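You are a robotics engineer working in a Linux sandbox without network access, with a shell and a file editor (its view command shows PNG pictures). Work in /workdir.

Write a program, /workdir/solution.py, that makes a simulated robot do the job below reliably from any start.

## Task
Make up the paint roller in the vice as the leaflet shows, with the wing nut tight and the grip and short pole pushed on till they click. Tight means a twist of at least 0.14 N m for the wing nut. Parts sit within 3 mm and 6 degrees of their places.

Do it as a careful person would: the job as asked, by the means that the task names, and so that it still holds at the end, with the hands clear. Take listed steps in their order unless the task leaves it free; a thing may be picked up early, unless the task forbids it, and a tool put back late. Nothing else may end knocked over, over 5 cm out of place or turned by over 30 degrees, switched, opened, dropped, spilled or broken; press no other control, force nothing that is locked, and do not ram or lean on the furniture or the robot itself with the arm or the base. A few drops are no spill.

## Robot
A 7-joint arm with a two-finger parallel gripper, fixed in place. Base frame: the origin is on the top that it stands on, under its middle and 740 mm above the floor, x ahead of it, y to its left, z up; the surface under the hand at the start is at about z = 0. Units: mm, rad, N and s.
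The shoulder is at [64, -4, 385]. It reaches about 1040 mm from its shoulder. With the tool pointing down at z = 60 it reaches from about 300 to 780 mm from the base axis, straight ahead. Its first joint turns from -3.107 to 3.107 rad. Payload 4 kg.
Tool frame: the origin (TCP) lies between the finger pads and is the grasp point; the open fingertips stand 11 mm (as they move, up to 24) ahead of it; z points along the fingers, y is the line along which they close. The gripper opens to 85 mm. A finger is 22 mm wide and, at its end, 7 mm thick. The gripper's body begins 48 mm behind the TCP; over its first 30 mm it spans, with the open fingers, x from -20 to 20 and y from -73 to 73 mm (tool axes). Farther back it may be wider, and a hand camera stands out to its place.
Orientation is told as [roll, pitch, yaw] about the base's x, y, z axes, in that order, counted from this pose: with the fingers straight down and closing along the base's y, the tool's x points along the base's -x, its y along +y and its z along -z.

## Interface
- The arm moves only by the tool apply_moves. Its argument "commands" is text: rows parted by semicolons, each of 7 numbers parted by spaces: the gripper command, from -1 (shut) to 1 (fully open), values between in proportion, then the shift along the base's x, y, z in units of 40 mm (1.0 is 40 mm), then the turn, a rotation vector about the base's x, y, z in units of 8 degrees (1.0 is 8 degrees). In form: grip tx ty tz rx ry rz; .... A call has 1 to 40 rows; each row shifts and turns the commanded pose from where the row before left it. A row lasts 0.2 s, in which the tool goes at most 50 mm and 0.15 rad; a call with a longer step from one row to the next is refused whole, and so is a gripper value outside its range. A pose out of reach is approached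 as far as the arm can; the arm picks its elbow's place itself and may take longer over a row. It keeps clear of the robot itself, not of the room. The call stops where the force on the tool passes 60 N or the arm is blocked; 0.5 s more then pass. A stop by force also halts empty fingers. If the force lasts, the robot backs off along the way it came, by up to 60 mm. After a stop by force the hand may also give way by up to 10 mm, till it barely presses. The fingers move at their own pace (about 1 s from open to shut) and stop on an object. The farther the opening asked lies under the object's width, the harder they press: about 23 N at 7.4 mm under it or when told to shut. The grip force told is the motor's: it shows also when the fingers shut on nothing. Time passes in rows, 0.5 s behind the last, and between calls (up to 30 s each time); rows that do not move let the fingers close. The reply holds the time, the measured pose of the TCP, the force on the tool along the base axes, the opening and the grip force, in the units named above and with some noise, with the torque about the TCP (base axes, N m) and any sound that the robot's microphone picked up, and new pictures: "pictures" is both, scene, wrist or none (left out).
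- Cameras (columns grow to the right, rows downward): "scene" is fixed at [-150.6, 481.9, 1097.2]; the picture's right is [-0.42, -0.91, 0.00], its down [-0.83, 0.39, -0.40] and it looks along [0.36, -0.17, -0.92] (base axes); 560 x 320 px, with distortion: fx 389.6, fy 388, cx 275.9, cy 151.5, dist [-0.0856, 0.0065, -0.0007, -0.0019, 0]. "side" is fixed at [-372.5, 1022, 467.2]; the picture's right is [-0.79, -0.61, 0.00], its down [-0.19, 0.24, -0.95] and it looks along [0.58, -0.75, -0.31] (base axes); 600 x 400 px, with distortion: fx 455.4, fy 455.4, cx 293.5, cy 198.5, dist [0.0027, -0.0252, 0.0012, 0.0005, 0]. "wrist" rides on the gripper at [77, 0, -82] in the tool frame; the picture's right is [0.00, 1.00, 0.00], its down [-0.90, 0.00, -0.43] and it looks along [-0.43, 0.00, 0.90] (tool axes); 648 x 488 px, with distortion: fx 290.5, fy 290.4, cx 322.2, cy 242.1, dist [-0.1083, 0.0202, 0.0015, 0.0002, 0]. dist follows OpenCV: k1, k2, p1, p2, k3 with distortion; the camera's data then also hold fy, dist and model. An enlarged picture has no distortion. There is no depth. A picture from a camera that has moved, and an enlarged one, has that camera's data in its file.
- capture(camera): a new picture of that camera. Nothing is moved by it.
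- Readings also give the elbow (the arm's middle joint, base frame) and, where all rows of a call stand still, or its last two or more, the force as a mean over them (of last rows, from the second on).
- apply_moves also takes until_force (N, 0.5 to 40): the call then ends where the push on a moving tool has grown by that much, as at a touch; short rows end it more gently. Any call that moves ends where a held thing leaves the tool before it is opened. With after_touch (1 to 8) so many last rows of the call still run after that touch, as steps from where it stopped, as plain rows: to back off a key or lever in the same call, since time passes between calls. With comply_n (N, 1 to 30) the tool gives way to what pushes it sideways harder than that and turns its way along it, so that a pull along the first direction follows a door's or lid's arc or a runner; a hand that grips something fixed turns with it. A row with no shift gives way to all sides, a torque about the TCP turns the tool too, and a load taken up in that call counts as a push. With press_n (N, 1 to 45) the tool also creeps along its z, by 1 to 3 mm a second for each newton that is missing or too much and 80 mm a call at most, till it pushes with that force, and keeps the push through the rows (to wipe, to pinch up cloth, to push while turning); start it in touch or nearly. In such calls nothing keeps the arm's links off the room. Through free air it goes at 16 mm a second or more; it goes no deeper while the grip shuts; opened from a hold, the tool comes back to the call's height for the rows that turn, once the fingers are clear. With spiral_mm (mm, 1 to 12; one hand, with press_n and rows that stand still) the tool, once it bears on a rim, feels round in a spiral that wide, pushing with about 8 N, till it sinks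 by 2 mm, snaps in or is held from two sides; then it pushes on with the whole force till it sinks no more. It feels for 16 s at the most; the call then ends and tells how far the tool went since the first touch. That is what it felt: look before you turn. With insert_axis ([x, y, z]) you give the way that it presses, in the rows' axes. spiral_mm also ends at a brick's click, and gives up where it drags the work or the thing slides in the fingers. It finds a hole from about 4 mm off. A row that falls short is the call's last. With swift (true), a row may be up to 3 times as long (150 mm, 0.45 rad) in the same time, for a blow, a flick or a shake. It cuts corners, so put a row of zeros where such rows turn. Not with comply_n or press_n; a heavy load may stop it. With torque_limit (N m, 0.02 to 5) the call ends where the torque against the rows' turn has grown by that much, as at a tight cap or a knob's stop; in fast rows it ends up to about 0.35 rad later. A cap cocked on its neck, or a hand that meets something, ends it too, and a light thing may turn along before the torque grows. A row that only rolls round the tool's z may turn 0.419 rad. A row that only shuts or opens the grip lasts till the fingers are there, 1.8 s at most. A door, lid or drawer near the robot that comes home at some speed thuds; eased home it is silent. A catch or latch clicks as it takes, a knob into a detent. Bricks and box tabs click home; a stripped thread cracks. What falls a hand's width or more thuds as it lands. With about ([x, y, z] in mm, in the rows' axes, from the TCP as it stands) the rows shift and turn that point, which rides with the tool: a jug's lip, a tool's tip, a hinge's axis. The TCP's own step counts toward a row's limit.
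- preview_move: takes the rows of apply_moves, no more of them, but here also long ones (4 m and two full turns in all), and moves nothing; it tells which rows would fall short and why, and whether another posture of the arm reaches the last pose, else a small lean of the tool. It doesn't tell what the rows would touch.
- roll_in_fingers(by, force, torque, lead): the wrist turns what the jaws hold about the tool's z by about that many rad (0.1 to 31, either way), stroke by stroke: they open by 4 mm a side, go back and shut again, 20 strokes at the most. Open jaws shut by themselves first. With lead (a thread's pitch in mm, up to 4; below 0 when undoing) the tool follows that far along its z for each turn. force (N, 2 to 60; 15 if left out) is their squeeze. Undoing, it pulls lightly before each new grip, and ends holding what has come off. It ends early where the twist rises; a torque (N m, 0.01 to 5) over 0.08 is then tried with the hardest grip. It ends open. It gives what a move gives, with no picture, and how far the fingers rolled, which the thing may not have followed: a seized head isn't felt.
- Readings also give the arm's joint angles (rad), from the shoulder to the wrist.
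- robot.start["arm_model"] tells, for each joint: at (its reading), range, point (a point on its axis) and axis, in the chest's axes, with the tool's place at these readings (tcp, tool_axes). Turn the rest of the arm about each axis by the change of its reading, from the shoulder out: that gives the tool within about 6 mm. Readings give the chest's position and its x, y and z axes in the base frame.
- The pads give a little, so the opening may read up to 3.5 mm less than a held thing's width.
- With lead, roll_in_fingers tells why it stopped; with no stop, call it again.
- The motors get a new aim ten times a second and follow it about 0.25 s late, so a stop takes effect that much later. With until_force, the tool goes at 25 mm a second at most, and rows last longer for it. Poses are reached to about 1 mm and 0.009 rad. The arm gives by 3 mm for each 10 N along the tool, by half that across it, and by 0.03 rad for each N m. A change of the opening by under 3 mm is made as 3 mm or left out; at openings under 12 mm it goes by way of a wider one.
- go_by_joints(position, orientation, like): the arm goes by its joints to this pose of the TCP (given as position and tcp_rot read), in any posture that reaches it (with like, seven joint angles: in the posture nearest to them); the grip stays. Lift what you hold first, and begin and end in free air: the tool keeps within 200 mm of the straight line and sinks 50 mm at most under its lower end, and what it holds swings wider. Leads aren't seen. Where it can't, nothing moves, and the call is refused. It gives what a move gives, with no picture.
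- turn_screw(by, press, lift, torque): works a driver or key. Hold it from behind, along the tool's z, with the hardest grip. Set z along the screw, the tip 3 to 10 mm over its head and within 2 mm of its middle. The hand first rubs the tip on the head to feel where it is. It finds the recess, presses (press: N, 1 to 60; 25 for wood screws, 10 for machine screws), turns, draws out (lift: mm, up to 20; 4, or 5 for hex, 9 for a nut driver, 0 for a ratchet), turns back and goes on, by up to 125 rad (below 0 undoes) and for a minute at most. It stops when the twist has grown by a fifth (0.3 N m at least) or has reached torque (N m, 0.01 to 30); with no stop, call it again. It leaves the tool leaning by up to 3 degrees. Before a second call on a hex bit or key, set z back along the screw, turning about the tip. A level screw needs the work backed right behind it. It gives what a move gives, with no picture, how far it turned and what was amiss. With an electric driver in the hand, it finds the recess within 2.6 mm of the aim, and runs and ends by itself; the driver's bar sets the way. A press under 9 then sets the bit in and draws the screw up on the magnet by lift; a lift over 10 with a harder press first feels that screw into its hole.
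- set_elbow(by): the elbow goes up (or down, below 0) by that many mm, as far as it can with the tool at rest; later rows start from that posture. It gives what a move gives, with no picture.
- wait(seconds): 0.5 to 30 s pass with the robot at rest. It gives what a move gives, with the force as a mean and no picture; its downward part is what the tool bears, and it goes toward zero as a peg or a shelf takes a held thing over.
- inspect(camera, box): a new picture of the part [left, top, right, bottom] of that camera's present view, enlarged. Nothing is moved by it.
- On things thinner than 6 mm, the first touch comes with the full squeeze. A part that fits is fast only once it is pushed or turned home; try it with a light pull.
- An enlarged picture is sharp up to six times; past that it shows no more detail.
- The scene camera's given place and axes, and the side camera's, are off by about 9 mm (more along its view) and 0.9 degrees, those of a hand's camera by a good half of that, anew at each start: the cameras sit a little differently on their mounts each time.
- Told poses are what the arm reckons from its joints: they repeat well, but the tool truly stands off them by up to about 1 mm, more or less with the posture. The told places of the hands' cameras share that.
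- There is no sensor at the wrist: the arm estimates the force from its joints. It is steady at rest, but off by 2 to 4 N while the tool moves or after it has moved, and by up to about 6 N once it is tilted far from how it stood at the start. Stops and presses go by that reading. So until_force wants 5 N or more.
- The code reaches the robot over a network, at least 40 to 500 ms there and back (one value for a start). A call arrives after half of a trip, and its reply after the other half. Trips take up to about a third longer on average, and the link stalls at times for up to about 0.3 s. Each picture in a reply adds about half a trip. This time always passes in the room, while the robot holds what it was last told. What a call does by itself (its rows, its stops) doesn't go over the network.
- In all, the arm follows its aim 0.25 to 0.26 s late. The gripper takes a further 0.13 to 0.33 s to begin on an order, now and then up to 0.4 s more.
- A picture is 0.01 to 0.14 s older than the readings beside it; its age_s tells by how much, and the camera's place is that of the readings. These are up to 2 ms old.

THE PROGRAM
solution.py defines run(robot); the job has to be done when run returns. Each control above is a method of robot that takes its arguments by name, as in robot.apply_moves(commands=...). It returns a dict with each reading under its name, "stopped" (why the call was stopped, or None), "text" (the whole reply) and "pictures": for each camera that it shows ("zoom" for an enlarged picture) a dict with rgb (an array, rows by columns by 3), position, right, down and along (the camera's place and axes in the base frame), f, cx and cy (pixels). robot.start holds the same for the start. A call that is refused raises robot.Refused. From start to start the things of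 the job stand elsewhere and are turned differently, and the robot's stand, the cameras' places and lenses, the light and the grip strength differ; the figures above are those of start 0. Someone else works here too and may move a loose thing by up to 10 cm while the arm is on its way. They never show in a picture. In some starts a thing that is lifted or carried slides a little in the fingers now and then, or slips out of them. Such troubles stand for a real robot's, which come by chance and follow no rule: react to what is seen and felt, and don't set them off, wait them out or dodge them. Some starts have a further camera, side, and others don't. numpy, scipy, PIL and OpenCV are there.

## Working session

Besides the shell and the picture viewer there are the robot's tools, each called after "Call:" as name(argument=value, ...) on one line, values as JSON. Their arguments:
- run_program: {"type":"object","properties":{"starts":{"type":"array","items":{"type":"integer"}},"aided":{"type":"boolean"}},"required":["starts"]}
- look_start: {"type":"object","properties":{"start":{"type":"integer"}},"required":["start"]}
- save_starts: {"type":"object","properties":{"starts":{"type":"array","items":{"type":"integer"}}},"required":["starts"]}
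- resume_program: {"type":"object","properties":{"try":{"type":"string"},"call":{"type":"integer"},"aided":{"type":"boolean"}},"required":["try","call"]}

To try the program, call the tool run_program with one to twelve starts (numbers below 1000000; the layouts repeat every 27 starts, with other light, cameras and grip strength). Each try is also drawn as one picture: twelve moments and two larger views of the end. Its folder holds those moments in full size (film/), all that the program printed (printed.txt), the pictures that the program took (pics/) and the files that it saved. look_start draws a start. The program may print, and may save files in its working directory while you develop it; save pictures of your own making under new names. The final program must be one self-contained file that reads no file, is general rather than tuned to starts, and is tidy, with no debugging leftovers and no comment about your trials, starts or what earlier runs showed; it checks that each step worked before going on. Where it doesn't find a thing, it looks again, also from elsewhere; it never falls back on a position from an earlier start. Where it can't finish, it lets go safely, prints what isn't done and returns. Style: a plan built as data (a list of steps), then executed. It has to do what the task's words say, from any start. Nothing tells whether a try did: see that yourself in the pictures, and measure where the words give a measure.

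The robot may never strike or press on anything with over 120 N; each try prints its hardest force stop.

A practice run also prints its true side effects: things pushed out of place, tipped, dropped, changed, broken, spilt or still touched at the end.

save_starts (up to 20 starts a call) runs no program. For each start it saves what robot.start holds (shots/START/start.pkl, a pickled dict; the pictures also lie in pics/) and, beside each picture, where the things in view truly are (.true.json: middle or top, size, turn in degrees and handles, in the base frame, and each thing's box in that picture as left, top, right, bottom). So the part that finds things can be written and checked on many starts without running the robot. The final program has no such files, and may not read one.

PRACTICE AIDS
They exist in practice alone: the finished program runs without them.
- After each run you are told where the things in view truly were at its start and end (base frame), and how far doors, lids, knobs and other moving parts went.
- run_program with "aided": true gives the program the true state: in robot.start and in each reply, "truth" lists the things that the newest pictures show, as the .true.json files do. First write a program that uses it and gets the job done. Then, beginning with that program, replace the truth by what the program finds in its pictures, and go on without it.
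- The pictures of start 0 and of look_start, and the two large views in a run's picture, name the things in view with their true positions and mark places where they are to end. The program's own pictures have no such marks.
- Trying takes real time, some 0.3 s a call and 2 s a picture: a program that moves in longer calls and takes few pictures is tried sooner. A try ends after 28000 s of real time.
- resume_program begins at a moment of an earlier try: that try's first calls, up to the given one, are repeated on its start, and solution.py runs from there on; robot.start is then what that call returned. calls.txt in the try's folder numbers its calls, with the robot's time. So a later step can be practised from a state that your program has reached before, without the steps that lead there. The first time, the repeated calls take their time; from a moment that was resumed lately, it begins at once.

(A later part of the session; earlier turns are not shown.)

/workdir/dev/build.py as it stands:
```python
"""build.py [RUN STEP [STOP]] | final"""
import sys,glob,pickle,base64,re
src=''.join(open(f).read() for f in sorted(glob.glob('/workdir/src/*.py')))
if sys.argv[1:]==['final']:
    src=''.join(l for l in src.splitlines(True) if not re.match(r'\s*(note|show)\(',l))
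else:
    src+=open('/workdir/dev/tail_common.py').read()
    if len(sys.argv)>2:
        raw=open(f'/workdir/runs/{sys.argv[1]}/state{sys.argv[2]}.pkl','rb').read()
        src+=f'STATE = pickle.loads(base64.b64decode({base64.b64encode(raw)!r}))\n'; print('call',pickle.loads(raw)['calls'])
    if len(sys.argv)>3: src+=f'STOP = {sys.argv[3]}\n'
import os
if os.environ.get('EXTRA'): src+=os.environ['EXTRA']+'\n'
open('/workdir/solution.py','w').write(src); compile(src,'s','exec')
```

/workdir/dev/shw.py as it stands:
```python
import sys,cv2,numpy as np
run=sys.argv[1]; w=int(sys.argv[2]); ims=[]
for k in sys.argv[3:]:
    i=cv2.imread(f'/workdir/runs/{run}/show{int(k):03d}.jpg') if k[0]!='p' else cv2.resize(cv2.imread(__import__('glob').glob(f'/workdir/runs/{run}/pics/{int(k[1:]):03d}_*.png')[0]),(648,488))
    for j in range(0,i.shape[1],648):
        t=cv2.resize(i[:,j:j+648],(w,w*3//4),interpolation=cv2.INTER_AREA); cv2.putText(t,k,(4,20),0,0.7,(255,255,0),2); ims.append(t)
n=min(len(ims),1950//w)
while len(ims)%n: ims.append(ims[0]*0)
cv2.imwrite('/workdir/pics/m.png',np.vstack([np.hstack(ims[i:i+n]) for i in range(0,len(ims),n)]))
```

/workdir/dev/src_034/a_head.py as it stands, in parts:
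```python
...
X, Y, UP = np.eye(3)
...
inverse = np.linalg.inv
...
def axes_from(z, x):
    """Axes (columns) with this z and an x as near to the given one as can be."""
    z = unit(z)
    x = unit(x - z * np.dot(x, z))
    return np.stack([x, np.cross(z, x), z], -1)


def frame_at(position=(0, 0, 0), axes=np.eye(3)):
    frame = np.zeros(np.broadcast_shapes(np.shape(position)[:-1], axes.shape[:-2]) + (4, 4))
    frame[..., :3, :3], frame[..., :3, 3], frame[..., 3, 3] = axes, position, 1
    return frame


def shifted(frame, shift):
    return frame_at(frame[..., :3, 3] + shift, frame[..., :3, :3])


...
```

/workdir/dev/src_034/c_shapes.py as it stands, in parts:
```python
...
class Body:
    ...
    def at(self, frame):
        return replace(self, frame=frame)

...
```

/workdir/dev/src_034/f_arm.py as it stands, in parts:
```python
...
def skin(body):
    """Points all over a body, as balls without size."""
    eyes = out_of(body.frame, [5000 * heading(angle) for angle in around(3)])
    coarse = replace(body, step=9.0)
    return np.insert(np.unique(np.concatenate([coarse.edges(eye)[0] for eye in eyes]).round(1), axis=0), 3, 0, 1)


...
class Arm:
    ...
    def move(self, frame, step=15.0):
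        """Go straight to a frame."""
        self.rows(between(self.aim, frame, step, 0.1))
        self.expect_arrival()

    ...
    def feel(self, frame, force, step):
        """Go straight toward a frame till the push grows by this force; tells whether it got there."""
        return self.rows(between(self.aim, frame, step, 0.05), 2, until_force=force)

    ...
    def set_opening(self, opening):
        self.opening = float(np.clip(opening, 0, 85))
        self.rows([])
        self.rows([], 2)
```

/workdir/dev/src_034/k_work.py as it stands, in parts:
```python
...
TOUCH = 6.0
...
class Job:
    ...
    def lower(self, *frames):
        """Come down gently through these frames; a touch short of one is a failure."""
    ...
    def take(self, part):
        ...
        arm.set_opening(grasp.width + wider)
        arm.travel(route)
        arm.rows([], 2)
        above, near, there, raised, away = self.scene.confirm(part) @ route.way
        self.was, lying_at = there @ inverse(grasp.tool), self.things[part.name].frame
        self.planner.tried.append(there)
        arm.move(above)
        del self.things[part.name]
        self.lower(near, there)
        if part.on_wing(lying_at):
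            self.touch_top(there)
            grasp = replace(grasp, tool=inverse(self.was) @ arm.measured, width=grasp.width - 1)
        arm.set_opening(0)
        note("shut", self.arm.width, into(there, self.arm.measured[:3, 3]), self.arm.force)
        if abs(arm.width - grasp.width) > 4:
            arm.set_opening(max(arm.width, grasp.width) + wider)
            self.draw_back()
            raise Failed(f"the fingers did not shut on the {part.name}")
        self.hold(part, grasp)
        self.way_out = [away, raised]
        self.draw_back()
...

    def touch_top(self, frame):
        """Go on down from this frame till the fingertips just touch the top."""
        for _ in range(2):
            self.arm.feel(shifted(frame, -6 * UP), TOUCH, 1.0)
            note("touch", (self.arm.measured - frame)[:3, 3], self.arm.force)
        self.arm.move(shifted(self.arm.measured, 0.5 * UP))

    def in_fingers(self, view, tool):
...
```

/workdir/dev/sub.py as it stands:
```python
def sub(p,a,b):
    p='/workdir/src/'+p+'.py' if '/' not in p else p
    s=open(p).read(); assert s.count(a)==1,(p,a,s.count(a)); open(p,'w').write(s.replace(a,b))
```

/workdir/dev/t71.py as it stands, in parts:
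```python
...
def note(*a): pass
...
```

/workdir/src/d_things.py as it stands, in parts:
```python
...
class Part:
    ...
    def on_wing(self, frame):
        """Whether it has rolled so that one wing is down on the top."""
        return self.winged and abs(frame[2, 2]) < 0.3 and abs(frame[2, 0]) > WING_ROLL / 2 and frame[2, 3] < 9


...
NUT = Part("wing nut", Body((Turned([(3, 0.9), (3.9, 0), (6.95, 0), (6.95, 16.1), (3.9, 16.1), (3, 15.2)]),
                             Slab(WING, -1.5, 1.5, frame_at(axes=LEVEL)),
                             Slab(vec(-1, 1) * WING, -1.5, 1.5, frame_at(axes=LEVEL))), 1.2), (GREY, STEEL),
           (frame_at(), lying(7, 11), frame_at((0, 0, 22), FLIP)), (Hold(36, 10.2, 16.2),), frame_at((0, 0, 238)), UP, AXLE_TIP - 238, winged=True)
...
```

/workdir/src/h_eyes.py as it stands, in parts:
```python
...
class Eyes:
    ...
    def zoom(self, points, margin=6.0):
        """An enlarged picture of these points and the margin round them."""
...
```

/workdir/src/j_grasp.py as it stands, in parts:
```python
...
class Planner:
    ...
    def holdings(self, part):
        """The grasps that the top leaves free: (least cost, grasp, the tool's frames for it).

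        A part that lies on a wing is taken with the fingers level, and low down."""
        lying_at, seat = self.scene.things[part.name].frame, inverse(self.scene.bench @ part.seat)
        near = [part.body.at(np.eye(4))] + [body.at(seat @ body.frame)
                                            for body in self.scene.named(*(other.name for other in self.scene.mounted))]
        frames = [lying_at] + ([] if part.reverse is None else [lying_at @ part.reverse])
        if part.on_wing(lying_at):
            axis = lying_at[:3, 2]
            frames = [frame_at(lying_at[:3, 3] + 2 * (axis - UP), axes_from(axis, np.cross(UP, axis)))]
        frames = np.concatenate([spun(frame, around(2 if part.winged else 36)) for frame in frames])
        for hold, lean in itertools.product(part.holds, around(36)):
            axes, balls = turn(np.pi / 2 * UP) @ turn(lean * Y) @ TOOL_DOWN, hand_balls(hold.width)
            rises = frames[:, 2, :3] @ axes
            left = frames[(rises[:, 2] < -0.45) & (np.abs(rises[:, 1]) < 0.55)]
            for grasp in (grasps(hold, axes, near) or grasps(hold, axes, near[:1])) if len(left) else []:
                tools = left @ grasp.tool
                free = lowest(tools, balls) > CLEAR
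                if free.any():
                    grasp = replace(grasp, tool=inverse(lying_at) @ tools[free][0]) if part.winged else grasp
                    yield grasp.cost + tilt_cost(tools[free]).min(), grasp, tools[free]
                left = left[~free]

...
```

```bash
cd /workdir; cp -r src dev/src_035; cat > /tmp/e2.py <<'E'
exec(open('dev/sub.py').read())
sub('j_grasp','''        A part that lies on a wing is taken with the fingers level, and low down."""''','''        A part that lies on a wing is taken as it lies once its wings have been pressed level."""''')
sub('j_grasp','''            frames = [frame_at(lying_at[:3, 3] + 2 * (axis - UP), axes_from(axis, np.cross(UP, axis)))]
''','''            rolled = lying_at[2, 3] * lying_at[2, 0] * lying_at[:3, 0] * (1, 1, 0)
            frames = [frame_at(lying_at[:3, 3] + rolled, axes_from(axis, np.cross(UP, axis)))]
''')
sub('j_grasp','''                    grasp = replace(grasp, tool=inverse(lying_at) @ tools[free][0]) if part.winged else grasp
''','')
sub('k_work','''        self.lower(near, there)
        if part.on_wing(lying_at):
            self.touch_top(there)
            grasp = replace(grasp, tool=inverse(self.was) @ arm.measured, width=grasp.width - 1)
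''','''        if part.on_wing(lying_at):
            self.level_wings(near, there)
            self.lower(there)
        else:
            self.lower(near, there)
''')
sub('k_work','''    def touch_top(self, frame):
        """Go on down from this frame till the fingertips just touch the top."""
        for _ in range(2):
            self.arm.feel(shifted(frame, -6 * UP), TOUCH, 1.0)
            note("touch", (self.arm.measured - frame)[:3, 3], self.arm.force)
        self.arm.move(shifted(self.arm.measured, 0.5 * UP))
''','''    def level_wings(self, near, there):
        """On the way down to the lying nut, press on both of its wings with the fingertips."""
        arm, opening = self.arm, self.arm.opening
        arm.set_opening(22)
        self.lower(shifted(near, 3 * UP))
        for _ in range(2):
            arm.feel(shifted(there, 3 * UP), TOUCH, 1.0)
            note("touch", (arm.measured - there)[:3, 3], arm.force)
        arm.move(shifted(arm.measured, 2 * UP), 0.5)
        arm.set_opening(opening)
        self.eyes.zoom(skin(NUT.body.at(self.was))[:, :3], 20)
''')
E
python3 /tmp/e2.py; grep -n "in hand" runs/035_start118/log.txt | cut -c1-150; cat runs/035_start118/printed.txt | tail -5; grep -l "lies a little\|cannot be mounted" runs/03[045]*/log.txt | xargs grep -c "wing nut cannot be mounted"
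```

```text
56:[1131s c261] in hand spacer [-0.12  0.21  0.42] [-0.16  0.35  0.15] [-0.14 -0.14  0.  ] 0.55 0.71
66:[1138s c270] in hand spacer [-0.1   0.    0.18] [-0.02 -0.02  0.02] [-0.18 -0.17  0.  ] 0.58 0.72
76:[1145s c279] in hand spacer [-0.11  0.02  0.18] [-0.02  0.02  0.02] [-0.07 -0.07  0.  ] 0.53 0.7
122:[1696s c461] in hand lower hub [-0.6   0.19 -2.06] [ 0.02  1.83 -0.05] [0.05 0.17 0.  ] 0.45 0.68
137:[1759s c499] in hand sleeve [-1.76  0.17 -0.16] [0.05 1.21 0.  ] [-0.34  0.    0.  ] 0.7 0.55
153:[1817s c538] in hand upper hub [-0.15  0.23  0.15] [-0.16 -0.04  0.  ] [-0.94  0.    0.01] 0.34 0.69
257:[2619s c984] in hand wing nut [-0.35  0.25 -0.39] [ 1.07  0.21 -0.23] [-0.81  0.01  0.  ] 0.66 0.69
291:[2866s c1139] in hand grip [ 0.01  0.27 -0.66] [ 0.03 -0.59  0.24] [ 0. -0.  0.] 0.16 0.7
320:[2907s c1182] in hand pole [-0.18 -0.72 -4.19] [-0.24 -4.64  1.14] [0. 0. 0.] 0.0 0.69
323:[2911s c1185] in hand pole [-0.15 -0.06  0.09] [-0.02 -0.21  0.11] [0. 0. 0.] 0.0 0.69
333:[2918s c1194] in hand pole [-0.08 -0.01  0.09] [ 0.    0.07 -0.08] [0. 0. 0.] 0.0 0.71
343:[2924s c1203] in hand pole [0.16 0.   0.19] [-0.    0.18 -0.  ] [0. 0. 0.] 0.0 0.66
353:[2930s c1212] in hand pole [0.1  0.04 0.1 ] [ 0.01  0.44 -0.08] [0. 0. 0.] 0.0 0.64
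363:[2938s c1221] in hand pole [0.15 0.01 0.12] [ 0.    0.41 -0.06] [0. 0. 0.] 0.0 0.7
373:[2945s c1230] in hand pole [-0.07  0.06 -0.03] [ 0.02 -0.06 -0.07] [0. 0. 0.] 0.0 0.63
383:[2951s c1239] in hand pole [-0.31 -0.06 -0.06] [-0.02 -0.66  0.15] [0. 0. 0.] 0.0 0.69
393:[2958s c1248] in hand pole [-0.01 -0.01 -0.03] [-0.   -0.1   0.02] [0. 0. 0.] 0.0 0.69
403:[2964s c1257] in hand pole [ 0.02 -0.    0.02] [-0.    0.06  0.03] [0. 0. 0.] 0.0 0.62
413:[2970s c1266] in hand pole [0.05 0.09 0.04] [ 0.03  0.41 -0.14] [0. 0. 0.] 0.0 0.72
423:[2977s c1275] in hand pole [-0.06 -0.07 -0.01] [-0.02 -0.31  0.11] [0. 0. 0.] 0.0 0.64
433:[2983s c1284] in hand pole [ 0.14  0.08 -0.03] [ 0.02  0.42 -0.12] [0. 0. 0.] 0.0 0.62
443:[2989s c1293] in hand pole [-0.26 -0.07  0.01] [-0.02 -0.48  0.14] [0. 0. 0.] 0.0 0.67
453:[2995s c1302] in hand pole [0.23 0.02 0.07] [ 0.    0.08 -0.02] [0. 0. 0.] 0.0 0.66
463:[3000s c1311] in hand pole [ 0.16  0.01 -0.03] [ 0.01  0.74 -0.11] [0. 0. 0.] 0.0 0.66
473:[3006s c1320] in hand pole [-0.16  0.02  0.04] [ 0.   -0.04 -0.  ] [0. 0. 0.] 0.0 0.68
483:[3012s c1329] in hand pole [ 0.01 -0.03  0.  ] [-0.01 -0.03  0.04] [0. 0. 0.] 0.0 0.66
493:[3018s c1338] in hand pole [-0.14  0.01  0.02] [-0.   -0.29  0.08] [0. 0. 0.] 0.0 0.67
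504:[3052s c1375] in hand pole [-1.07 -0.62 -2.91] [-0.18 -4.73  1.  ] [0. 0. 0.] 0.0 0.7
507:[3056s c1378] in hand pole [-0.04 -0.03  0.05] [-0.01 -0.07  0.02] [0. 0. 0.] 0.0 0.69
517:[3063s c1387] in hand pole [ 0.06 -0.01 -0.02] [-0.    0.25  0.02] [0. 0. 0.] 0.0 0.65
527:[3069s c1396] in hand pole [ 0.07 -0.01  0.09] [-0.    0.18 -0.04] [0. 0. 0.] 0.0 0.67
537:[3075s c1405] in hand pole [-0.14  0.   -0.15] [ 0.01 -0.23 -0.05] [0. 0. 0.] 0.0 0.66
547:[3082s c1414] in hand pole [ 0.21 -0.04 -0.03] [-0.01  0.49  0.02] [0. 0. 0.] 0.0 0.66
557:[3089s c1423] in hand pole [-0.    0.04 -0.  ] [ 0.01 -0.05 -0.02] [0. 0. 0.] 0.0 0.66
567:[3095s c1432] in hand pole [-0.22  0.   -0.19] [-0.   -0.64  0.07] [0. 0. 0.] 0.0 0.67
577:[3101s c1441] in hand pole [ 0.16 -0.06  0.1 ] [-0.01  0.28  0.03] [0. 0. 0.] 0.0 0.66
587:[3107s c1450] in hand pole [ 0.11  0.09 -0.11] [ 0.02  0.36 -0.09] [0. 0. 0.] 0.0 0.66
597:[3114s c1459] in hand pole [-0.2  -0.08 -0.03] [-0.02  0.08  0.03] [0. 0. 0.] 0.0 0.7
607:[3120s c1468] in hand pole [-0.06  0.03 -0.05] [ 0.   -0.42  0.06] [0. 0. 0.] 0.0 0.67
617:[3124s c1475] in hand pole [-0.1  -0.03  0.04] [-0.01 -0.27  0.06] [0. 0. 0.] 0.0 0.67
627:[3131s c1484] in hand pole [-0.   -0.01  0.05] [-0.01 -0.05  0.03] [0. 0. 0.] 0.0 0.66
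637:[3137s c1493] in hand pole [0.11 0.01 0.04] [ 0.01  0.67 -0.1 ] [0. 0. 0.] 0.0 0.63
647:[3142s c1501] in hand pole [-0.04  0.01  0.  ] [-0.   -0.19  0.03] [0. 0. 0.] 0.0 0.71
657:[3148s c1510] in hand pole [-0.08  0.03  0.09] [ 0.   -0.02 -0.  ] [0. 0. 0.] 0.0 0.67
667:[3154s c1517] in hand pole [0.1  0.02 0.01] [0.   0.14 0.01] [0. 0. 0.] 0.0 0.63
677:[3161s c1526] in hand pole [-0.02  0.01  0.05] [-0.   -0.11  0.03] [0. 0. 0.] 0.0 0.63
688:[3195s c1563] in hand pole [-1.75 -0.43 -3.  ] [-0.13 -4.23  0.87] [0. 0. 0.] 0.0 0.66
691:[3199s c1566] in hand pole [ 0.04  0.01 -0.02] [ 0.    0.36 -0.05] [0. 0. 0.] 0.0 0.62
701:[3205s c1575] in hand pole [-0.02 -0.02 -0.01] [-0.01 -0.16  0.04] [0. 0. 0.] 0.0 0.61
711:[3213s c1584] in hand pole [-0.22 -0.03 -0.05] [-0.01 -0.6   0.09] [0. 0. 0.] 0.0 0.56
721:[3221s c1593] in hand pole [ 0.29 -0.03  0.22] [-0.01  0.45  0.01] [0. 0. 0.] 0.0 0.57
731:[3227s c1602] in hand pole [-0.04  0.07  0.09] [ 0.02  0.34 -0.11] [0. 0. 0.] 0.0 0.66
741:[3233s c1611] in hand pole [-0.24 -0.04 -0.03] [-0.01 -0.62  0.1 ] [0. 0. 0.] 0.0 0.6
751:[3239s c1620] in hand pole [ 0.08 -0.    0.05] [ 0.    0.3  -0.02] [0. 0. 0.] 0.0 0.6
761:[3247s c1629] in hand pole [ 0.05  0.04 -0.08] [ 0.01  0.17 -0.04] [0. 0. 0.] 0.0 0.58
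771:[3253s c1638] in hand pole [0.15 0.   0.07] [-0.    0.36 -0.02] [0. 0. 0.] 0.0 0.62
781:[3260s c1647] in hand pole [-0.22  0.   -0.13] [-0.01 -0.91  0.15] [0. 0. 0.] 0.0 0.63
791:[3267s c1656] in hand pole [ 0.21 -0.02  0.08] [-0.    0.55 -0.05] [0. 0. 0.] 0.0 0.62
801:[3272s c1665] in hand pole [-0.05  0.01  0.02] [ 0.01  0.26 -0.11] [0. 0. 0.] 0.0 0.61
811:[3280s c1674] in hand pole [ 0.05 -0.05 -0.52] [-0.02 -0.52  0.12] [0. 0. 0.] 0.0 0.63
821:[3286s c1683] in hand pole [-0.16 -0.08  3.38] [-0.01  1.64  0.02] [0. 0. 0.] 0.0 0.62
831:[3295s c1692] in hand pole [-0.29  0.02 -0.15] [ 0.   -0.79  0.04] [0. 0. 0.] 0.0 0.6
841:[3302s c1700] in hand pole [ 0.22 -0.07 -0.61] [-0.01  0.16  0.  ] [0. 0. 0.] 0.0 0.64
851:[3310s c1709] in hand pole [-0.19 -0.04  0.04] [-0.01 -0.29  0.07] [0. 0. 0.] 0.0 0.57
861:[3316s c1718] in hand pole [-0.07  0.05  0.1 ] [ 0.   -0.03 -0.01] [0. 0. 0.] 0.0 0.62
872:[3350s c1755] in hand pole [-0.95 -0.55 -3.72] [-0.21 -5.11  1.03] [0. 0. 0.] 0.0 0.65
875:[3353s c1758] in hand pole [0.03 0.03 0.34] [0.   0.19 0.01] [0. 0. 0.] 0.0 0.61
885:[3359s c1767] in hand pole [-0.16 -0.04  0.3 ] [-0.01 -0.14  0.04] [0. 0. 0.] 0.0 0.62
895:[3365s c1776] in hand pole [0.   0.04 0.24] [ 0.01  0.34 -0.03] [0. 0. 0.] 0.0 0.6
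905:[3372s c1784] in hand pole [-0.02  0.02  0.09] [ 0.01 -0.09 -0.03] [0. 0. 0.] 0.0 0.63
915:[3378s c1793] in hand pole [-0.18 -0.02  0.05] [-0.01 -0.5   0.11] [0. 0. 0.] 0.0 0.62
925:[3385s c1802] in hand pole [0.53 0.08 0.58] [ 0.04  1.81 -0.24] [0. 0. 0.] 0.0 0.65
935:[3392s c1811] in hand pole [-0.16  0.02 -0.08] [ 0.   -0.54  0.05] [0. 0. 0.] 0.0 0.62
945:[3398s c1820] in hand pole [-0.03 -0.01  0.05] [-0.    0.14  0.02] [0. 0. 0.] 0.0 0.64
955:[3405s c1829] in hand pole [-0.03 -0.02  0.03] [-0.01 -0.24  0.03] [0. 0. 0.] 0.0 0.61
965:[3412s c1838] in hand pole [-0.21  0.03 -0.15] [ 0.   -0.33  0.03] [0. 0. 0.] 0.0 0.65
975:[3419s c1847] in hand pole [ 0.1  -0.07  2.96] [-0.01  1.56  0.  ] [0. 0. 0.] 0.0 0.62
985:[3425s c1856] in hand pole [-0.07  0.01 -0.04] [ 0.    0.23 -0.06] [0. 0. 0.] 0.0 0.63
995:[3431s c1865] in hand pole [-0.19 -0.01 -0.05] [-0.01 -0.36  0.09] [0. 0. 0.] 0.0 0.62
1005:[3438s c1874] in hand pole [0.39 0.27 1.48] [ 0.05  2.04 -0.31] [0. 0. 0.] 0.0 0.63
1015:[3447s c1883] in hand pole [-0.34 -0.2  -1.21] [-0.03 -1.67  0.24] [0. 0. 0.] 0.0 0.65
1025:[3455s c1892] in hand pole [ 0.04 -0.02 -0.06] [-0.   -0.25  0.04] [0. 0. 0.] 0.0 0.6
1035:[3463s c1901] in hand pole [ 0.19 -0.17 -1.45] [-0.03 -0.37  0.07] [0. 0. 0.] 0.0 0.65
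1045:[3470s c1910] in hand pole [-0.07  0.03  0.15] [ 0.   -0.13  0.03] [0. 0. 0.] 0.0 0.61
1056:[3501s c1947] in hand pole [-0.84 -0.38 -2.8 ] [-0.15 -3.82  1.08] [0. 0. 0.] 0.0 0.68
1059:[3503s c1950] in hand pole [-0.27 -0.02  0.07] [-0.   -0.63  0.03] [0. 0. 0.] 0.0 0.6
1069:[3510s c1959] in hand pole [ 0.07 -0.02  0.15] [-0.    0.57 -0.06] [0. 0. 0.] 0.0 0.62
1079:[3516s c1968] in hand pole [0.05 0.01 0.16] [ 0.    0.13 -0.05] [0. 0. 0.] 0.0 0.63
1089:[3522s c1976] in hand pole [ 0.03 -0.    0.02] [-0.   -0.11  0.01] [0. 0. 0.] 0.0 0.63
1099:[3528s c1985] in hand pole [-0.19  0.01 -0.07] [ 0.01 -0.41 -0.03] [0. 0. 0.] 0.0 0.61
1109:[3535s c1994] in hand pole [-0.02 -0.02  0.07] [-0.    0.26 -0.01] [0. 0. 0.] 0.0 0.67
1119:[3541s c2003] in hand pole [ 0.12  0.06 -0.05] [ 0.02  0.34 -0.12] [0. 0. 0.] 0.0 0.63
1129:[3547s c2012] in hand pole [ 0.09 -0.04  0.13] [-0.01  0.12  0.04] [0. 0. 0.] 0.0 0.63
1139:[3554s c2020] in hand pole [-0.17 -0.03 -0.02] [-0.01 -0.19  0.02] [0. 0. 0.] 0.0 0.6
1149:[3562s c2029] in hand pole [0.16 0.04 0.1 ] [ 0.01  0.37 -0.04] [0. 0. 0.] 0.0 0.61
1159:[3569s c2038] in hand pole [-0.1  -0.   -0.05] [-0.01 -0.69  0.09] [0. 0. 0.] 0.0 0.63
1169:[3574s c2047] in hand pole [ 0.25  0.03 -0.05] [ 0.01  0.54 -0.12] [0. 0. 0.] 0.0 0.62
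1179:[3580s c2056] in hand pole [-0.24  0.   -0.09] [-0.   -0.25  0.07] [0. 0. 0.] 0.0 0.62
1189:[3585s c2065] in hand pole [-0.12 -0.04 -0.1 ] [-0.01 -0.43  0.05] [0. 0. 0.] 0.0 0.62
1199:[3590s c2074] in hand pole [-0.06 -0.    0.05] [-0.    0.14  0.01] [0. 0. 0.] 0.0 0.61
1209:[3596s c2083] in hand pole [ 0.07 -0.04  0.1 ] [-0.01  0.35 -0.04] [0. 0. 0.] 0.0 0.62
1219:[3604s c2092] in hand pole [ 0.28 -0.01 -0.66] [-0.    0.25 -0.03] [0. 0. 0.] 0.0 0.65
1229:[3610s c2101] in hand pole [-0.11  0.04  0.13] [ 0.01 -0.32  0.02] [0. 0. 0.] 0.0 0.62
1240:[3641s c2138] in hand pole [-0.84 -0.32 -1.73] [-0.05 -3.88  1.04] [0. 0. 0.] 0.0 0.68
1243:[3644s c2141] in hand pole [0.2  0.01 0.06] [ 0.    0.09 -0.03] [0. 0. 0.] 0.0 0.64
1253:[3652s c2150] in hand pole [-0.46 -0.08 -0.09] [-0.02 -1.02  0.08] [0. 0. 0.] 0.0 0.6
1263:[3658s c2159] in hand pole [ 0.11 -0.   -0.09] [ 0.01  0.4  -0.09] [0. 0. 0.] 0.0 0.62
1273:[3666s c2168] in hand pole [-0.03 -0.07 -1.04] [-0.02 -0.83  0.1 ] [0. 0. 0.] 0.0 0.64
1283:[3673s c2177] in hand pole [0.35 0.04 0.37] [ 0.02  1.22 -0.2 ] [0. 0. 0.] 0.0 0.59
1293:[3679s c2186] in hand pole [-0.11 -0.    0.18] [-0.   -0.14  0.02] [0. 0. 0.] 0.0 0.61
1303:[3686s c2195] in hand pole [0.08 0.04 0.16] [ 0.01  0.36 -0.03] [0. 0. 0.] 0.0 0.6
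1313:[3694s c2204] in hand pole [0.02 0.02 0.1 ] [ 0.   -0.24  0.01] [0. 0. 0.] 0.0 0.6
1323:[3700s c2213] in hand pole [-0.15 -0.05  0.01] [-0.01  0.19  0.01] [0. 0. 0.] 0.0 0.64
1333:[3705s c2222] in hand pole [-0.08  0.04 -0.05] [ 0.01 -0.09 -0.03] [0. 0. 0.] 0.0 0.64
1343:[3711s c2231] in hand pole [ 0.    0.02 -0.03] [ 0.  -0.2 -0. ] [0. 0. 0.] 0.0 0.61
1353:[3716s c2240] in hand pole [ 0.16 -0.05  0.15] [-0.01  0.78 -0.04] [0. 0. 0.] 0.0 0.67
1363:[3723s c2249] in hand pole [-0.18  0.06 -0.09] [ 0.01 -0.67  0.03] [0. 0. 0.] 0.0 0.63
1373:[3731s c2258] in hand pole [-0.3  -0.14 -0.38] [-0.05 -1.    0.21] [0. 0. 0.] 0.0 0.65
1383:[3737s c2266] in hand pole [0.09 0.07 0.08] [ 0.02  0.41 -0.08] [0. 0. 0.] 0.0 0.6
1393:[3742s c2275] in hand pole [ 0.11 -0.01  0.19] [-0.    0.11 -0.01] [0. 0. 0.] 0.0 0.6
1403:[3748s c2284] in hand pole [-0.14  0.02  0.03] [ 0.   -0.16  0.01] [0. 0. 0.] 0.0 0.61
1413:[3754s c2293] in hand pole [0.29 0.02 0.01] [ 0.01  0.67 -0.08] [0. 0. 0.] 0.0 0.62
1424:[3788s c2330] in hand pole [-0.84 -0.48  0.41] [-0.09 -3.06  0.99] [0. 0. 0.] 0.0 0.64
1434:[3795s c2339] in hand pole [-0.28 -0.01  0.01] [-0.   -0.51  0.07] [0. 0. 0.] 0.0 0.59
1444:[3803s c2348] in hand pole [-0.04 -0.04  0.13] [-0.01  0.16  0.01] [0. 0. 0.] 0.0 0.57
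1454:[3811s c2357] in hand pole [0.17 0.08 0.77] [ 0.01  0.92 -0.1 ] [0. 0. 0.] 0.0 0.64
1464:[3818s c2366] in hand pole [-0.06  0.05 -0.04] [ 0.01  0.03 -0.02] [0. 0. 0.] 0.0 0.62
1474:[3824s c2375] in hand pole [-0.1  -0.05 -0.03] [-0.01 -0.51  0.11] [0. 0. 0.] 0.0 0.6
1484:[3830s c2384] in hand pole [-0.11 -0.02 -0.08] [-0.   -0.04 -0.02] [0. 0. 0.] 0.0 0.64
1494:[3838s c2393] in hand pole [ 0.01  0.05 -0.02] [ 0.   -0.23  0.01] [0. 0. 0.] 0.0 0.6
1504:[3844s c2402] in hand pole [-0.03 -0.1   0.07] [-0.02 -0.14  0.14] [0. 0. 0.] 0.0 0.61
1514:[3851s c2411] in hand pole [ 0.14  0.12 -0.01] [ 0.02  0.73 -0.22] [0. 0. 0.] 0.0 0.61
1524:[3858s c2420] in hand pole [-0.02 -0.    0.05] [-0.    0.12  0.02] [0. 0. 0.] 0.0 0.62
1534:[3863s c2429] in hand pole [ 0.01 -0.03  0.03] [-0.   -0.07  0.01] [0. 0. 0.] 0.0 0.61
1544:[3871s c2438] in hand pole [-0.07 -0.01 -0.25] [-0.   -0.45  0.08] [0. 0. 0.] 0.0 0.59
1554:[3879s c2447] in hand pole [ 0.07 -0.04  0.02] [-0.    0.14  0.02] [0. 0. 0.] 0.0 0.57
1564:[3885s c2456] in hand pole [-0.1   0.03 -0.02] [ 0.01  0.3  -0.11] [0. 0. 0.] 0.0 0.65
1574:[3892s c2465] in hand pole [-0.08 -0.02 -0.03] [-0.01 -0.38  0.12] [0. 0. 0.] 0.0 0.64
1584:[3898s c2474] in hand pole [0.2  0.02 0.05] [ 0.01  0.61 -0.12] [0. 0. 0.] 0.0 0.6
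1594:[3904s c2483] in hand pole [-0.03  0.02  0.04] [-0.   -0.28  0.07] [0. 0. 0.] 0.0 0.61
1605:[3933s c2520] in hand pole [-1.95 -0.58  0.26] [-0.13 -3.94  1.12] [0. 0. 0.] 0.0 0.61
1608:[3937s c2523] in hand pole [-0.15  0.    0.23] [-0.01 -0.36  0.08] [0. 0. 0.] 0.0 0.56
1618:[3942s c2532] in hand pole [ 0.09 -0.02  0.13] [-0.    0.4  -0.05] [0. 0. 0.] 0.0 0.61
1628:[3949s c2541] in hand pole [-0.1   0.01  0.12] [-0.   -0.25  0.06] [0. 0. 0.] 0.0 0.59
1638:[3957s c2550] in hand pole [-0.1   0.12  0.93] [ 0.01  0.45 -0.04] [0. 0. 0.] 0.0 0.62
1648:[3963s c2559] in hand pole [ 0.15 -0.02  0.01] [ 0.    0.4  -0.06] [0. 0. 0.] 0.0 0.6
1658:[3969s c2568] in hand pole [-0.19 -0.04 -0.17] [-0.   -0.15 -0.01] [0. 0. 0.] 0.0 0.62
1668:[3976s c2577] in hand pole [ 0.06  0.08 -0.03] [ 0.   -0.31  0.05] [0. 0. 0.] 0.0 0.56
1678:[3984s c2586] in hand pole [0.03 0.04 0.02] [ 0.01  0.03 -0.06] [0. 0. 0.] 0.0 0.57
1688:[3992s c2595] in hand pole [ 0.07 -0.03  0.29] [ 0.    0.69 -0.02] [0. 0. 0.] 0.0 0.64
1698:[3999s c2604] in hand pole [-0.12 -0.04 -0.09] [-0.01 -0.59  0.11] [0. 0. 0.] 0.0 0.59
1708:[4007s c2613] in hand pole [0.36 0.24 1.34] [ 0.04  2.68 -0.39] [0. 0. 0.] 0.0 0.6
1718:[4015s c2622] in hand pole [-0.23 -0.22 -1.42] [-0.03 -1.83  0.21] [0. 0. 0.] 0.0 0.65
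1728:[4022s c2631] in hand pole [0.02 0.01 0.06] [ 0.    0.12 -0.03] [0. 0. 0.] 0.0 0.59
1738:[4029s c2640] in hand pole [-0.1  -0.03  0.05] [-0.01 -0.79  0.15] [0. 0. 0.] 0.0 0.58
1748:[4037s c2649] in hand pole [0.15 0.09 0.01] [ 0.01  1.16 -0.17] [0. 0. 0.] 0.0 0.63
1758:[4044s c2658] in hand pole [0.37 0.26 1.96] [ 0.01  2.35 -0.33] [0. 0. 0.] 0.0 0.69
Trouble, trying to push the pole in till it clicks: the pole does not go onto its rod.
Trouble, trying to push the pole in till it clicks: the pole does not go onto its rod.
Trouble, trying to push the pole in till it clicks: the pole does not go onto its rod.
Trouble, trying to push the pole in till it clicks: the pole does not go onto its rod.
The roller is made up.
runs/030_start64/log.txt:1
runs/034_start91/log.txt:0
runs/035_start118/log.txt:3
```

```bash
cd /workdir; python3 dev/build.py 035_start118 7 8
```

```text
call 550
```

Call:
resume_program(try="runs/035_start118", call=550, aided=true)

```text
start 118: the program ran to its end; ended at 2651 s after 471 calls; force stops 0; side effects: none; picture: runs/036_start118/film.png
truly, at the start (base frame, mm): spacer bush middle [479.0, 160.0, 5.0], turned 23.0 degrees; roller hub middle [753.0, 78.0, 14.0], turned 0.0 degrees; fleece sleeve middle [395.0, 289.0, 75.0], turned -70.0 degrees; roller hub middle [636.0, 196.0, 14.0], turned 26.0 degrees; wing nut middle [440.0, 32.0, 7.0], turned 171.0 degrees; roller grip middle [359.0, 75.0, 30.0], turned 138.0 degrees; short click pole middle [397.0, -178.0, 30.0], turned 135.0 degrees
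truly, at the end (base frame, mm): spacer bush middle [573.0, 134.0, 60.0], turned -99.0 degrees; roller hub middle [663.0, 128.0, 14.0], turned 23.0 degrees; fleece sleeve middle [573.0, 134.0, 148.0], turned -49.0 degrees; roller hub middle [573.0, 134.0, 79.0], turned 59.0 degrees; wing nut middle [573.0, 134.0, 249.0], turned 179.0 degrees; roller grip middle [359.0, 75.0, 30.0], turned 138.0 degrees; short click pole middle [397.0, -178.0, 30.0], turned 135.0 degrees; leaflet middle [615.0, -176.0, 133.0], turned -133.0 degrees
truly, parts that move: right window turns from 0 (shut) to 40 (open) degrees: 0 at the start, 0 to 0 on the way, 0 at the end
Trouble, trying to put the wing nut on the axle: the wing nut cannot be mounted as it is held.
Trouble, trying to put the wing nut on the axle: the wing nut lies a little differently now.
Trouble, trying to put the wing nut on the axle: the fingers did not shut on the wing nut.
Trouble, trying to put the wing nut on the axle: the fingers did not shut on the wing nut.
Trouble, trying to put the wing nut on the axle: the fingers did not shut on the wing nut.
Trouble, trying to put the wing nut on the axle: the wing nut is not in the fingers as it was.
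Trouble, trying to put the wing nut on the axle: the wing nut is no longer where it was seen.
The roller is made up.
```

```bash
cd /workdir; grep -v "press\|stopped in row\|examine\|\] $" runs/036_start118/log.txt | cut -c1-170 | head -70
```

```text
[437s c550] ==== step 7 put the wing nut on the axle t 1484.5
[440s c550] take wing nut [[  0.87  -0.     0.5 ] [-17.43  -0.    13.9 ]] [ 0.    0.   49.48] 2.68
[443s c552] to drop []
[449s c559] confirm wing nut [439.77  28.96   6.82] [-0.54  0.17 -0.18] 0.0 0.69
          show 1 [439.77  28.96   6.82] [([440.0, 32.0, 7.0], 171.0, 90)]
[453s c566] shut 36.0 [ 0.32 -0.19 -0.54] [-1.42 -0.64  1.64]
[455s c568] Trouble, trying to put the wing nut on the axle: the wing nut cannot be mounted as it is held.
[476s c586] take wing nut [[  1.   -0.   -0. ] [-13.2  -0.   18.5]] [ 0.    0.   49.05] 2.02
[479s c593] confirm wing nut [415.18 337.61   7.04] [-0.54 -0.93  0.04] -0.31 0.66
          show 2 [415.18 337.61   7.04] [([413.0, 339.0, 7.0], -120.0, 90)]
[479s c593] Trouble, trying to put the wing nut on the axle: the wing nut lies a little differently now.
[480s c593] take wing nut [[  1.   -0.   -0. ] [-13.2  -0.   18.5]] [ 0.    0.   49.05] 1.82
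[483s c598] confirm wing nut [415.16 337.51   7.09] [-0.01 -0.09  0.06] -0.31 0.68
          show 3 [415.16 337.51   7.09] [([413.0, 339.0, 7.0], -120.0, 90)]
[488s c607] touch [ 0.39 -0.04  7.11] [-0.2 -1.6  1.5]
[488s c608] touch [0.39 0.06 7.11] [ 0.  -1.4  0.9]
[494s c617] shut 24.1 [-0.35  1.19 -4.51] [-0.16  0.44  8.74]
[496s c621] Trouble, trying to put the wing nut on the axle: the fingers did not shut on the wing nut.
[505s c627] seat wing nut [ 1.54  1.41 -6.51] [-0.  0.  1.] 0.17
          show 4 [576.51 133.89 238.51] []
          show 5 [ 397.39 -178.11   30.  ] [([397.0, -178.0, 30.0], 135.0, 90)]
          show 6 [360.    75.16  30.  ] [([359.0, 75.0, 30.0], 138.0, 90)]
          show 7 [416.02 335.3    7.  ] [([413.0, 337.0, 7.0], -118.0, 90)]
[596s c676] take wing nut [[ 0.94 -0.   -0.34] [-8.4   0.   25.01]] [ 0.    0.   49.43] 2.0
[601s c681] confirm wing nut [414.9  336.34   7.03] [-1.12  1.04  0.03] -0.31 0.74
          show 8 [414.9  336.34   7.03] [([413.0, 337.0, 7.0], -118.0, 90)]
[607s c690] touch [0.1  0.76 4.93] [-0.7  -0.22  4.42]
[608s c691] touch [0.2  0.86 4.93] [-1.09 -0.75  4.24]
[614s c702] shut 24.1 [-1.83  0.74 -3.84] [-2.02 -1.64  7.68]
[617s c706] Trouble, trying to put the wing nut on the axle: the fingers did not shut on the wing nut.
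[623s c710] seat wing nut [ 0.84  0.4  -4.34] [ 0. -0.  1.] 0.12
          show 9 [575.36 133.67 240.68] []
          show 10 [ 397.05 -178.24   30.  ] [([397.0, -178.0, 30.0], 135.0, 90)]
          show 11 [359.98  75.16  30.  ] [([359.0, 75.0, 30.0], 138.0, 90)]
          show 12 [416.   332.82   7.  ] [([413.0, 335.0, 7.0], -118.0, 90)]
          show 13 [ 130.86 -183.33    7.  ] []
          show 14 [ 263.75 -317.67   13.95] []
          show 15 [ 378.69 -343.81    8.05] []
          show 16 [980.78 687.9    7.  ] []
          show 17 [426.94 616.67  13.95] []
[760s c785] take wing nut [[-0.77 -0.   -0.64] [ 4.11  0.   28.98]] [ 0.    0.   50.03] 2.75
[765s c791] confirm wing nut [414.81 333.59   6.93] [-1.19  0.77 -0.07] -0.31 0.68
          show 18 [414.81 333.59   6.93] [([413.0, 335.0, 7.0], -118.0, 90)]
[768s c798] touch [0.22 0.32 7.41] [-3.1  0.3  0.9]
[769s c799] touch [0.22 0.22 7.41] [-3.5  0.1  1.1]
[774s c810] shut 23.4 [ 4.55 -0.5  -4.03] [-1.68 -2.76  8.43]
[776s c814] Trouble, trying to put the wing nut on the axle: the fingers did not shut on the wing nut.
[783s c818] seat wing nut [ 0.1  -0.07  4.82] [0.01 0.   1.  ] 0.16
          show 19 [574.55 133.88 249.84] []
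          show 20 [ 396.61 -178.71   30.  ] [([397.0, -178.0, 30.0], 135.0, 90)]
          show 21 [359.86  75.34  30.  ] [([359.0, 75.0, 30.0], 138.0, 90)]
          show 22 [419.62 340.06   7.  ] [([416.0, 341.0, 7.0], -119.0, 90)]
[865s c867] take wing nut [[-0.5  -0.   -0.87] [-1.4  -0.   28.93]] [ 0.    0.   50.66] 3.44
[872s c875] confirm wing nut [418.43 339.87   6.98] [-1.19 -0.19 -0.02] 0.31 0.72
          show 23 [418.43 339.87   6.98] [([416.0, 341.0, 7.0], -119.0, 90)]
[877s c884] touch [-0.64  0.17  7.64] [-2.3 -0.8  2. ]
[878s c885] touch [-0.74  0.27  7.64] [-2.3 -0.4  1.1]
[885s c896] shut 35.7 [ 0.22 -0.87  0.31] [-2.11 -0.52  0.98]
[886s c898] bring 1.03 [574.46 133.99 236.97]
[890s c900] hop refused [ 0.9   0.81  0.08  1.61 -1.52 -0.38 -0.52] [ 0.54  0.72  0.05  1.55 -1.05  0.38 -0.87] [621.4 449.7 234.1] [625.37 426.41 266.98]
[895s c905] Trouble, trying to put the wing nut on the axle: the wing nut is not in the fingers as it was.
[916s c923] take wing nut [[  1.   -0.   -0. ] [-13.2  -0.   18.5]] [ 0.    0.   49.05] 2.01
[923s c931] confirm wing nut [412.94 341.65   6.99] [-0.22 -1.3  -0.01] 0.31 -0.0
          show 24 [412.94 341.65   6.99] [([409.0, 362.0, 11.0], 126.0, 0)]
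[923s c931] Trouble, trying to put the wing nut on the axle: the wing nut is no longer where it was seen.
[929s c935] seat wing nut [-0.45  0.9  -0.39] [-0.   -0.01  1.  ] 0.08
          show 25 [574.78 134.9  244.63] []
          show 26 [ 397.32 -178.04   30.  ] [([397.0, -178.0, 30.0], 135.0, 90)]
          show 27 [360.04  75.16  30.  ] [([359.0, 75.0, 30.0], 138.0, 90)]
          show 28 [410.02 362.17   8.05] [([409.0, 362.0, 11.0], 126.0, 0)]
```

```bash
cd /workdir; ls runs/036_start118/pics | grep png | head -60 | tr '\n' ' '; grep -n "inspect" runs/036_start118/calls.txt | tail -40 | head -14 | cut -c1-120; sed -n '598,618p' runs/036_start118/calls.txt | cut -c1-200
```

```text
1002_zoom.png 1007_wrist.png 1011_wrist.png 1017_wrist.png 1021_wrist.png 1024_wrist.png 1027_wrist.png 1033_zoom.png 1037_zoom.png 1042_zoom.png 1046_zoom.png 1050_zoom.png 1054_zoom.png 1059_zoom.png 1074_zoom.png 1089_zoom.png 607_zoom.png 616_zoom.png 651_zoom.png 656_zoom.png 670_zoom.png 685_zoom.png 691_wrist.png 695_wrist.png 698_wrist.png 701_wrist.png 706_wrist.png 710_wrist.png 714_zoom.png 719_zoom.png 724_zoom.png 728_zoom.png 732_zoom.png 736_zoom.png 741_zoom.png 756_zoom.png 771_zoom.png 775_wrist.png 779_wrist.png 782_wrist.png 788_wrist.png 793_wrist.png 797_wrist.png 803_zoom.png 807_zoom.png 812_zoom.png 816_zoom.png 820_zoom.png 824_zoom.png 832_zoom.png 835_zoom.png 838_zoom.png 845_zoom.png 848_zoom.png 854_zoom.png 866_zoom.png 881_zoom.png 885_wrist.png 888_wrist.png 891_wrist.png 664:664 1745.7 s inspect
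668:668 1757.7 s inspect
672:672 1769.8 s inspect
676:676 1783.7 s inspect
681:681 1800.0 s inspect
695:695 1824.8 s inspect
710:710 1847.2 s inspect
741:741 1925.1 s inspect
745:745 1938.4 s inspect
750:750 1953.1 s inspect
754:754 1965.0 s inspect
758:758 1976.3 s inspect
762:762 1990.3 s inspect
769:769 2025.4 s inspect
598 1575.4 s inspect
599 1577.0 s apply_moves
600 1578.5 s apply_moves
601 1579.7 s apply_moves
602 1582.7 s apply_moves
603 1583.9 s apply_moves
604 1585.1 s apply_moves
605 1586.2 s apply_moves
606 1588.2 s apply_moves
607 1592.3 s apply_moves
608 1594.1 s apply_moves
609 1595.8 s apply_moves
610 1597.5 s apply_moves
611 1598.6 s apply_moves
612 1598.9 s inspect
613 1600.6 s apply_moves
614 1601.8 s apply_moves
615 1604.0 s apply_moves
616 1606.1 s apply_moves
617 1607.2 s apply_moves
618 1609.7 s apply_moves
```

```bash
cd /workdir; python3 dev/shw.py 036_start118 640 p656 p670 p741 p756 p866 p881
```

```text
(no output)
```

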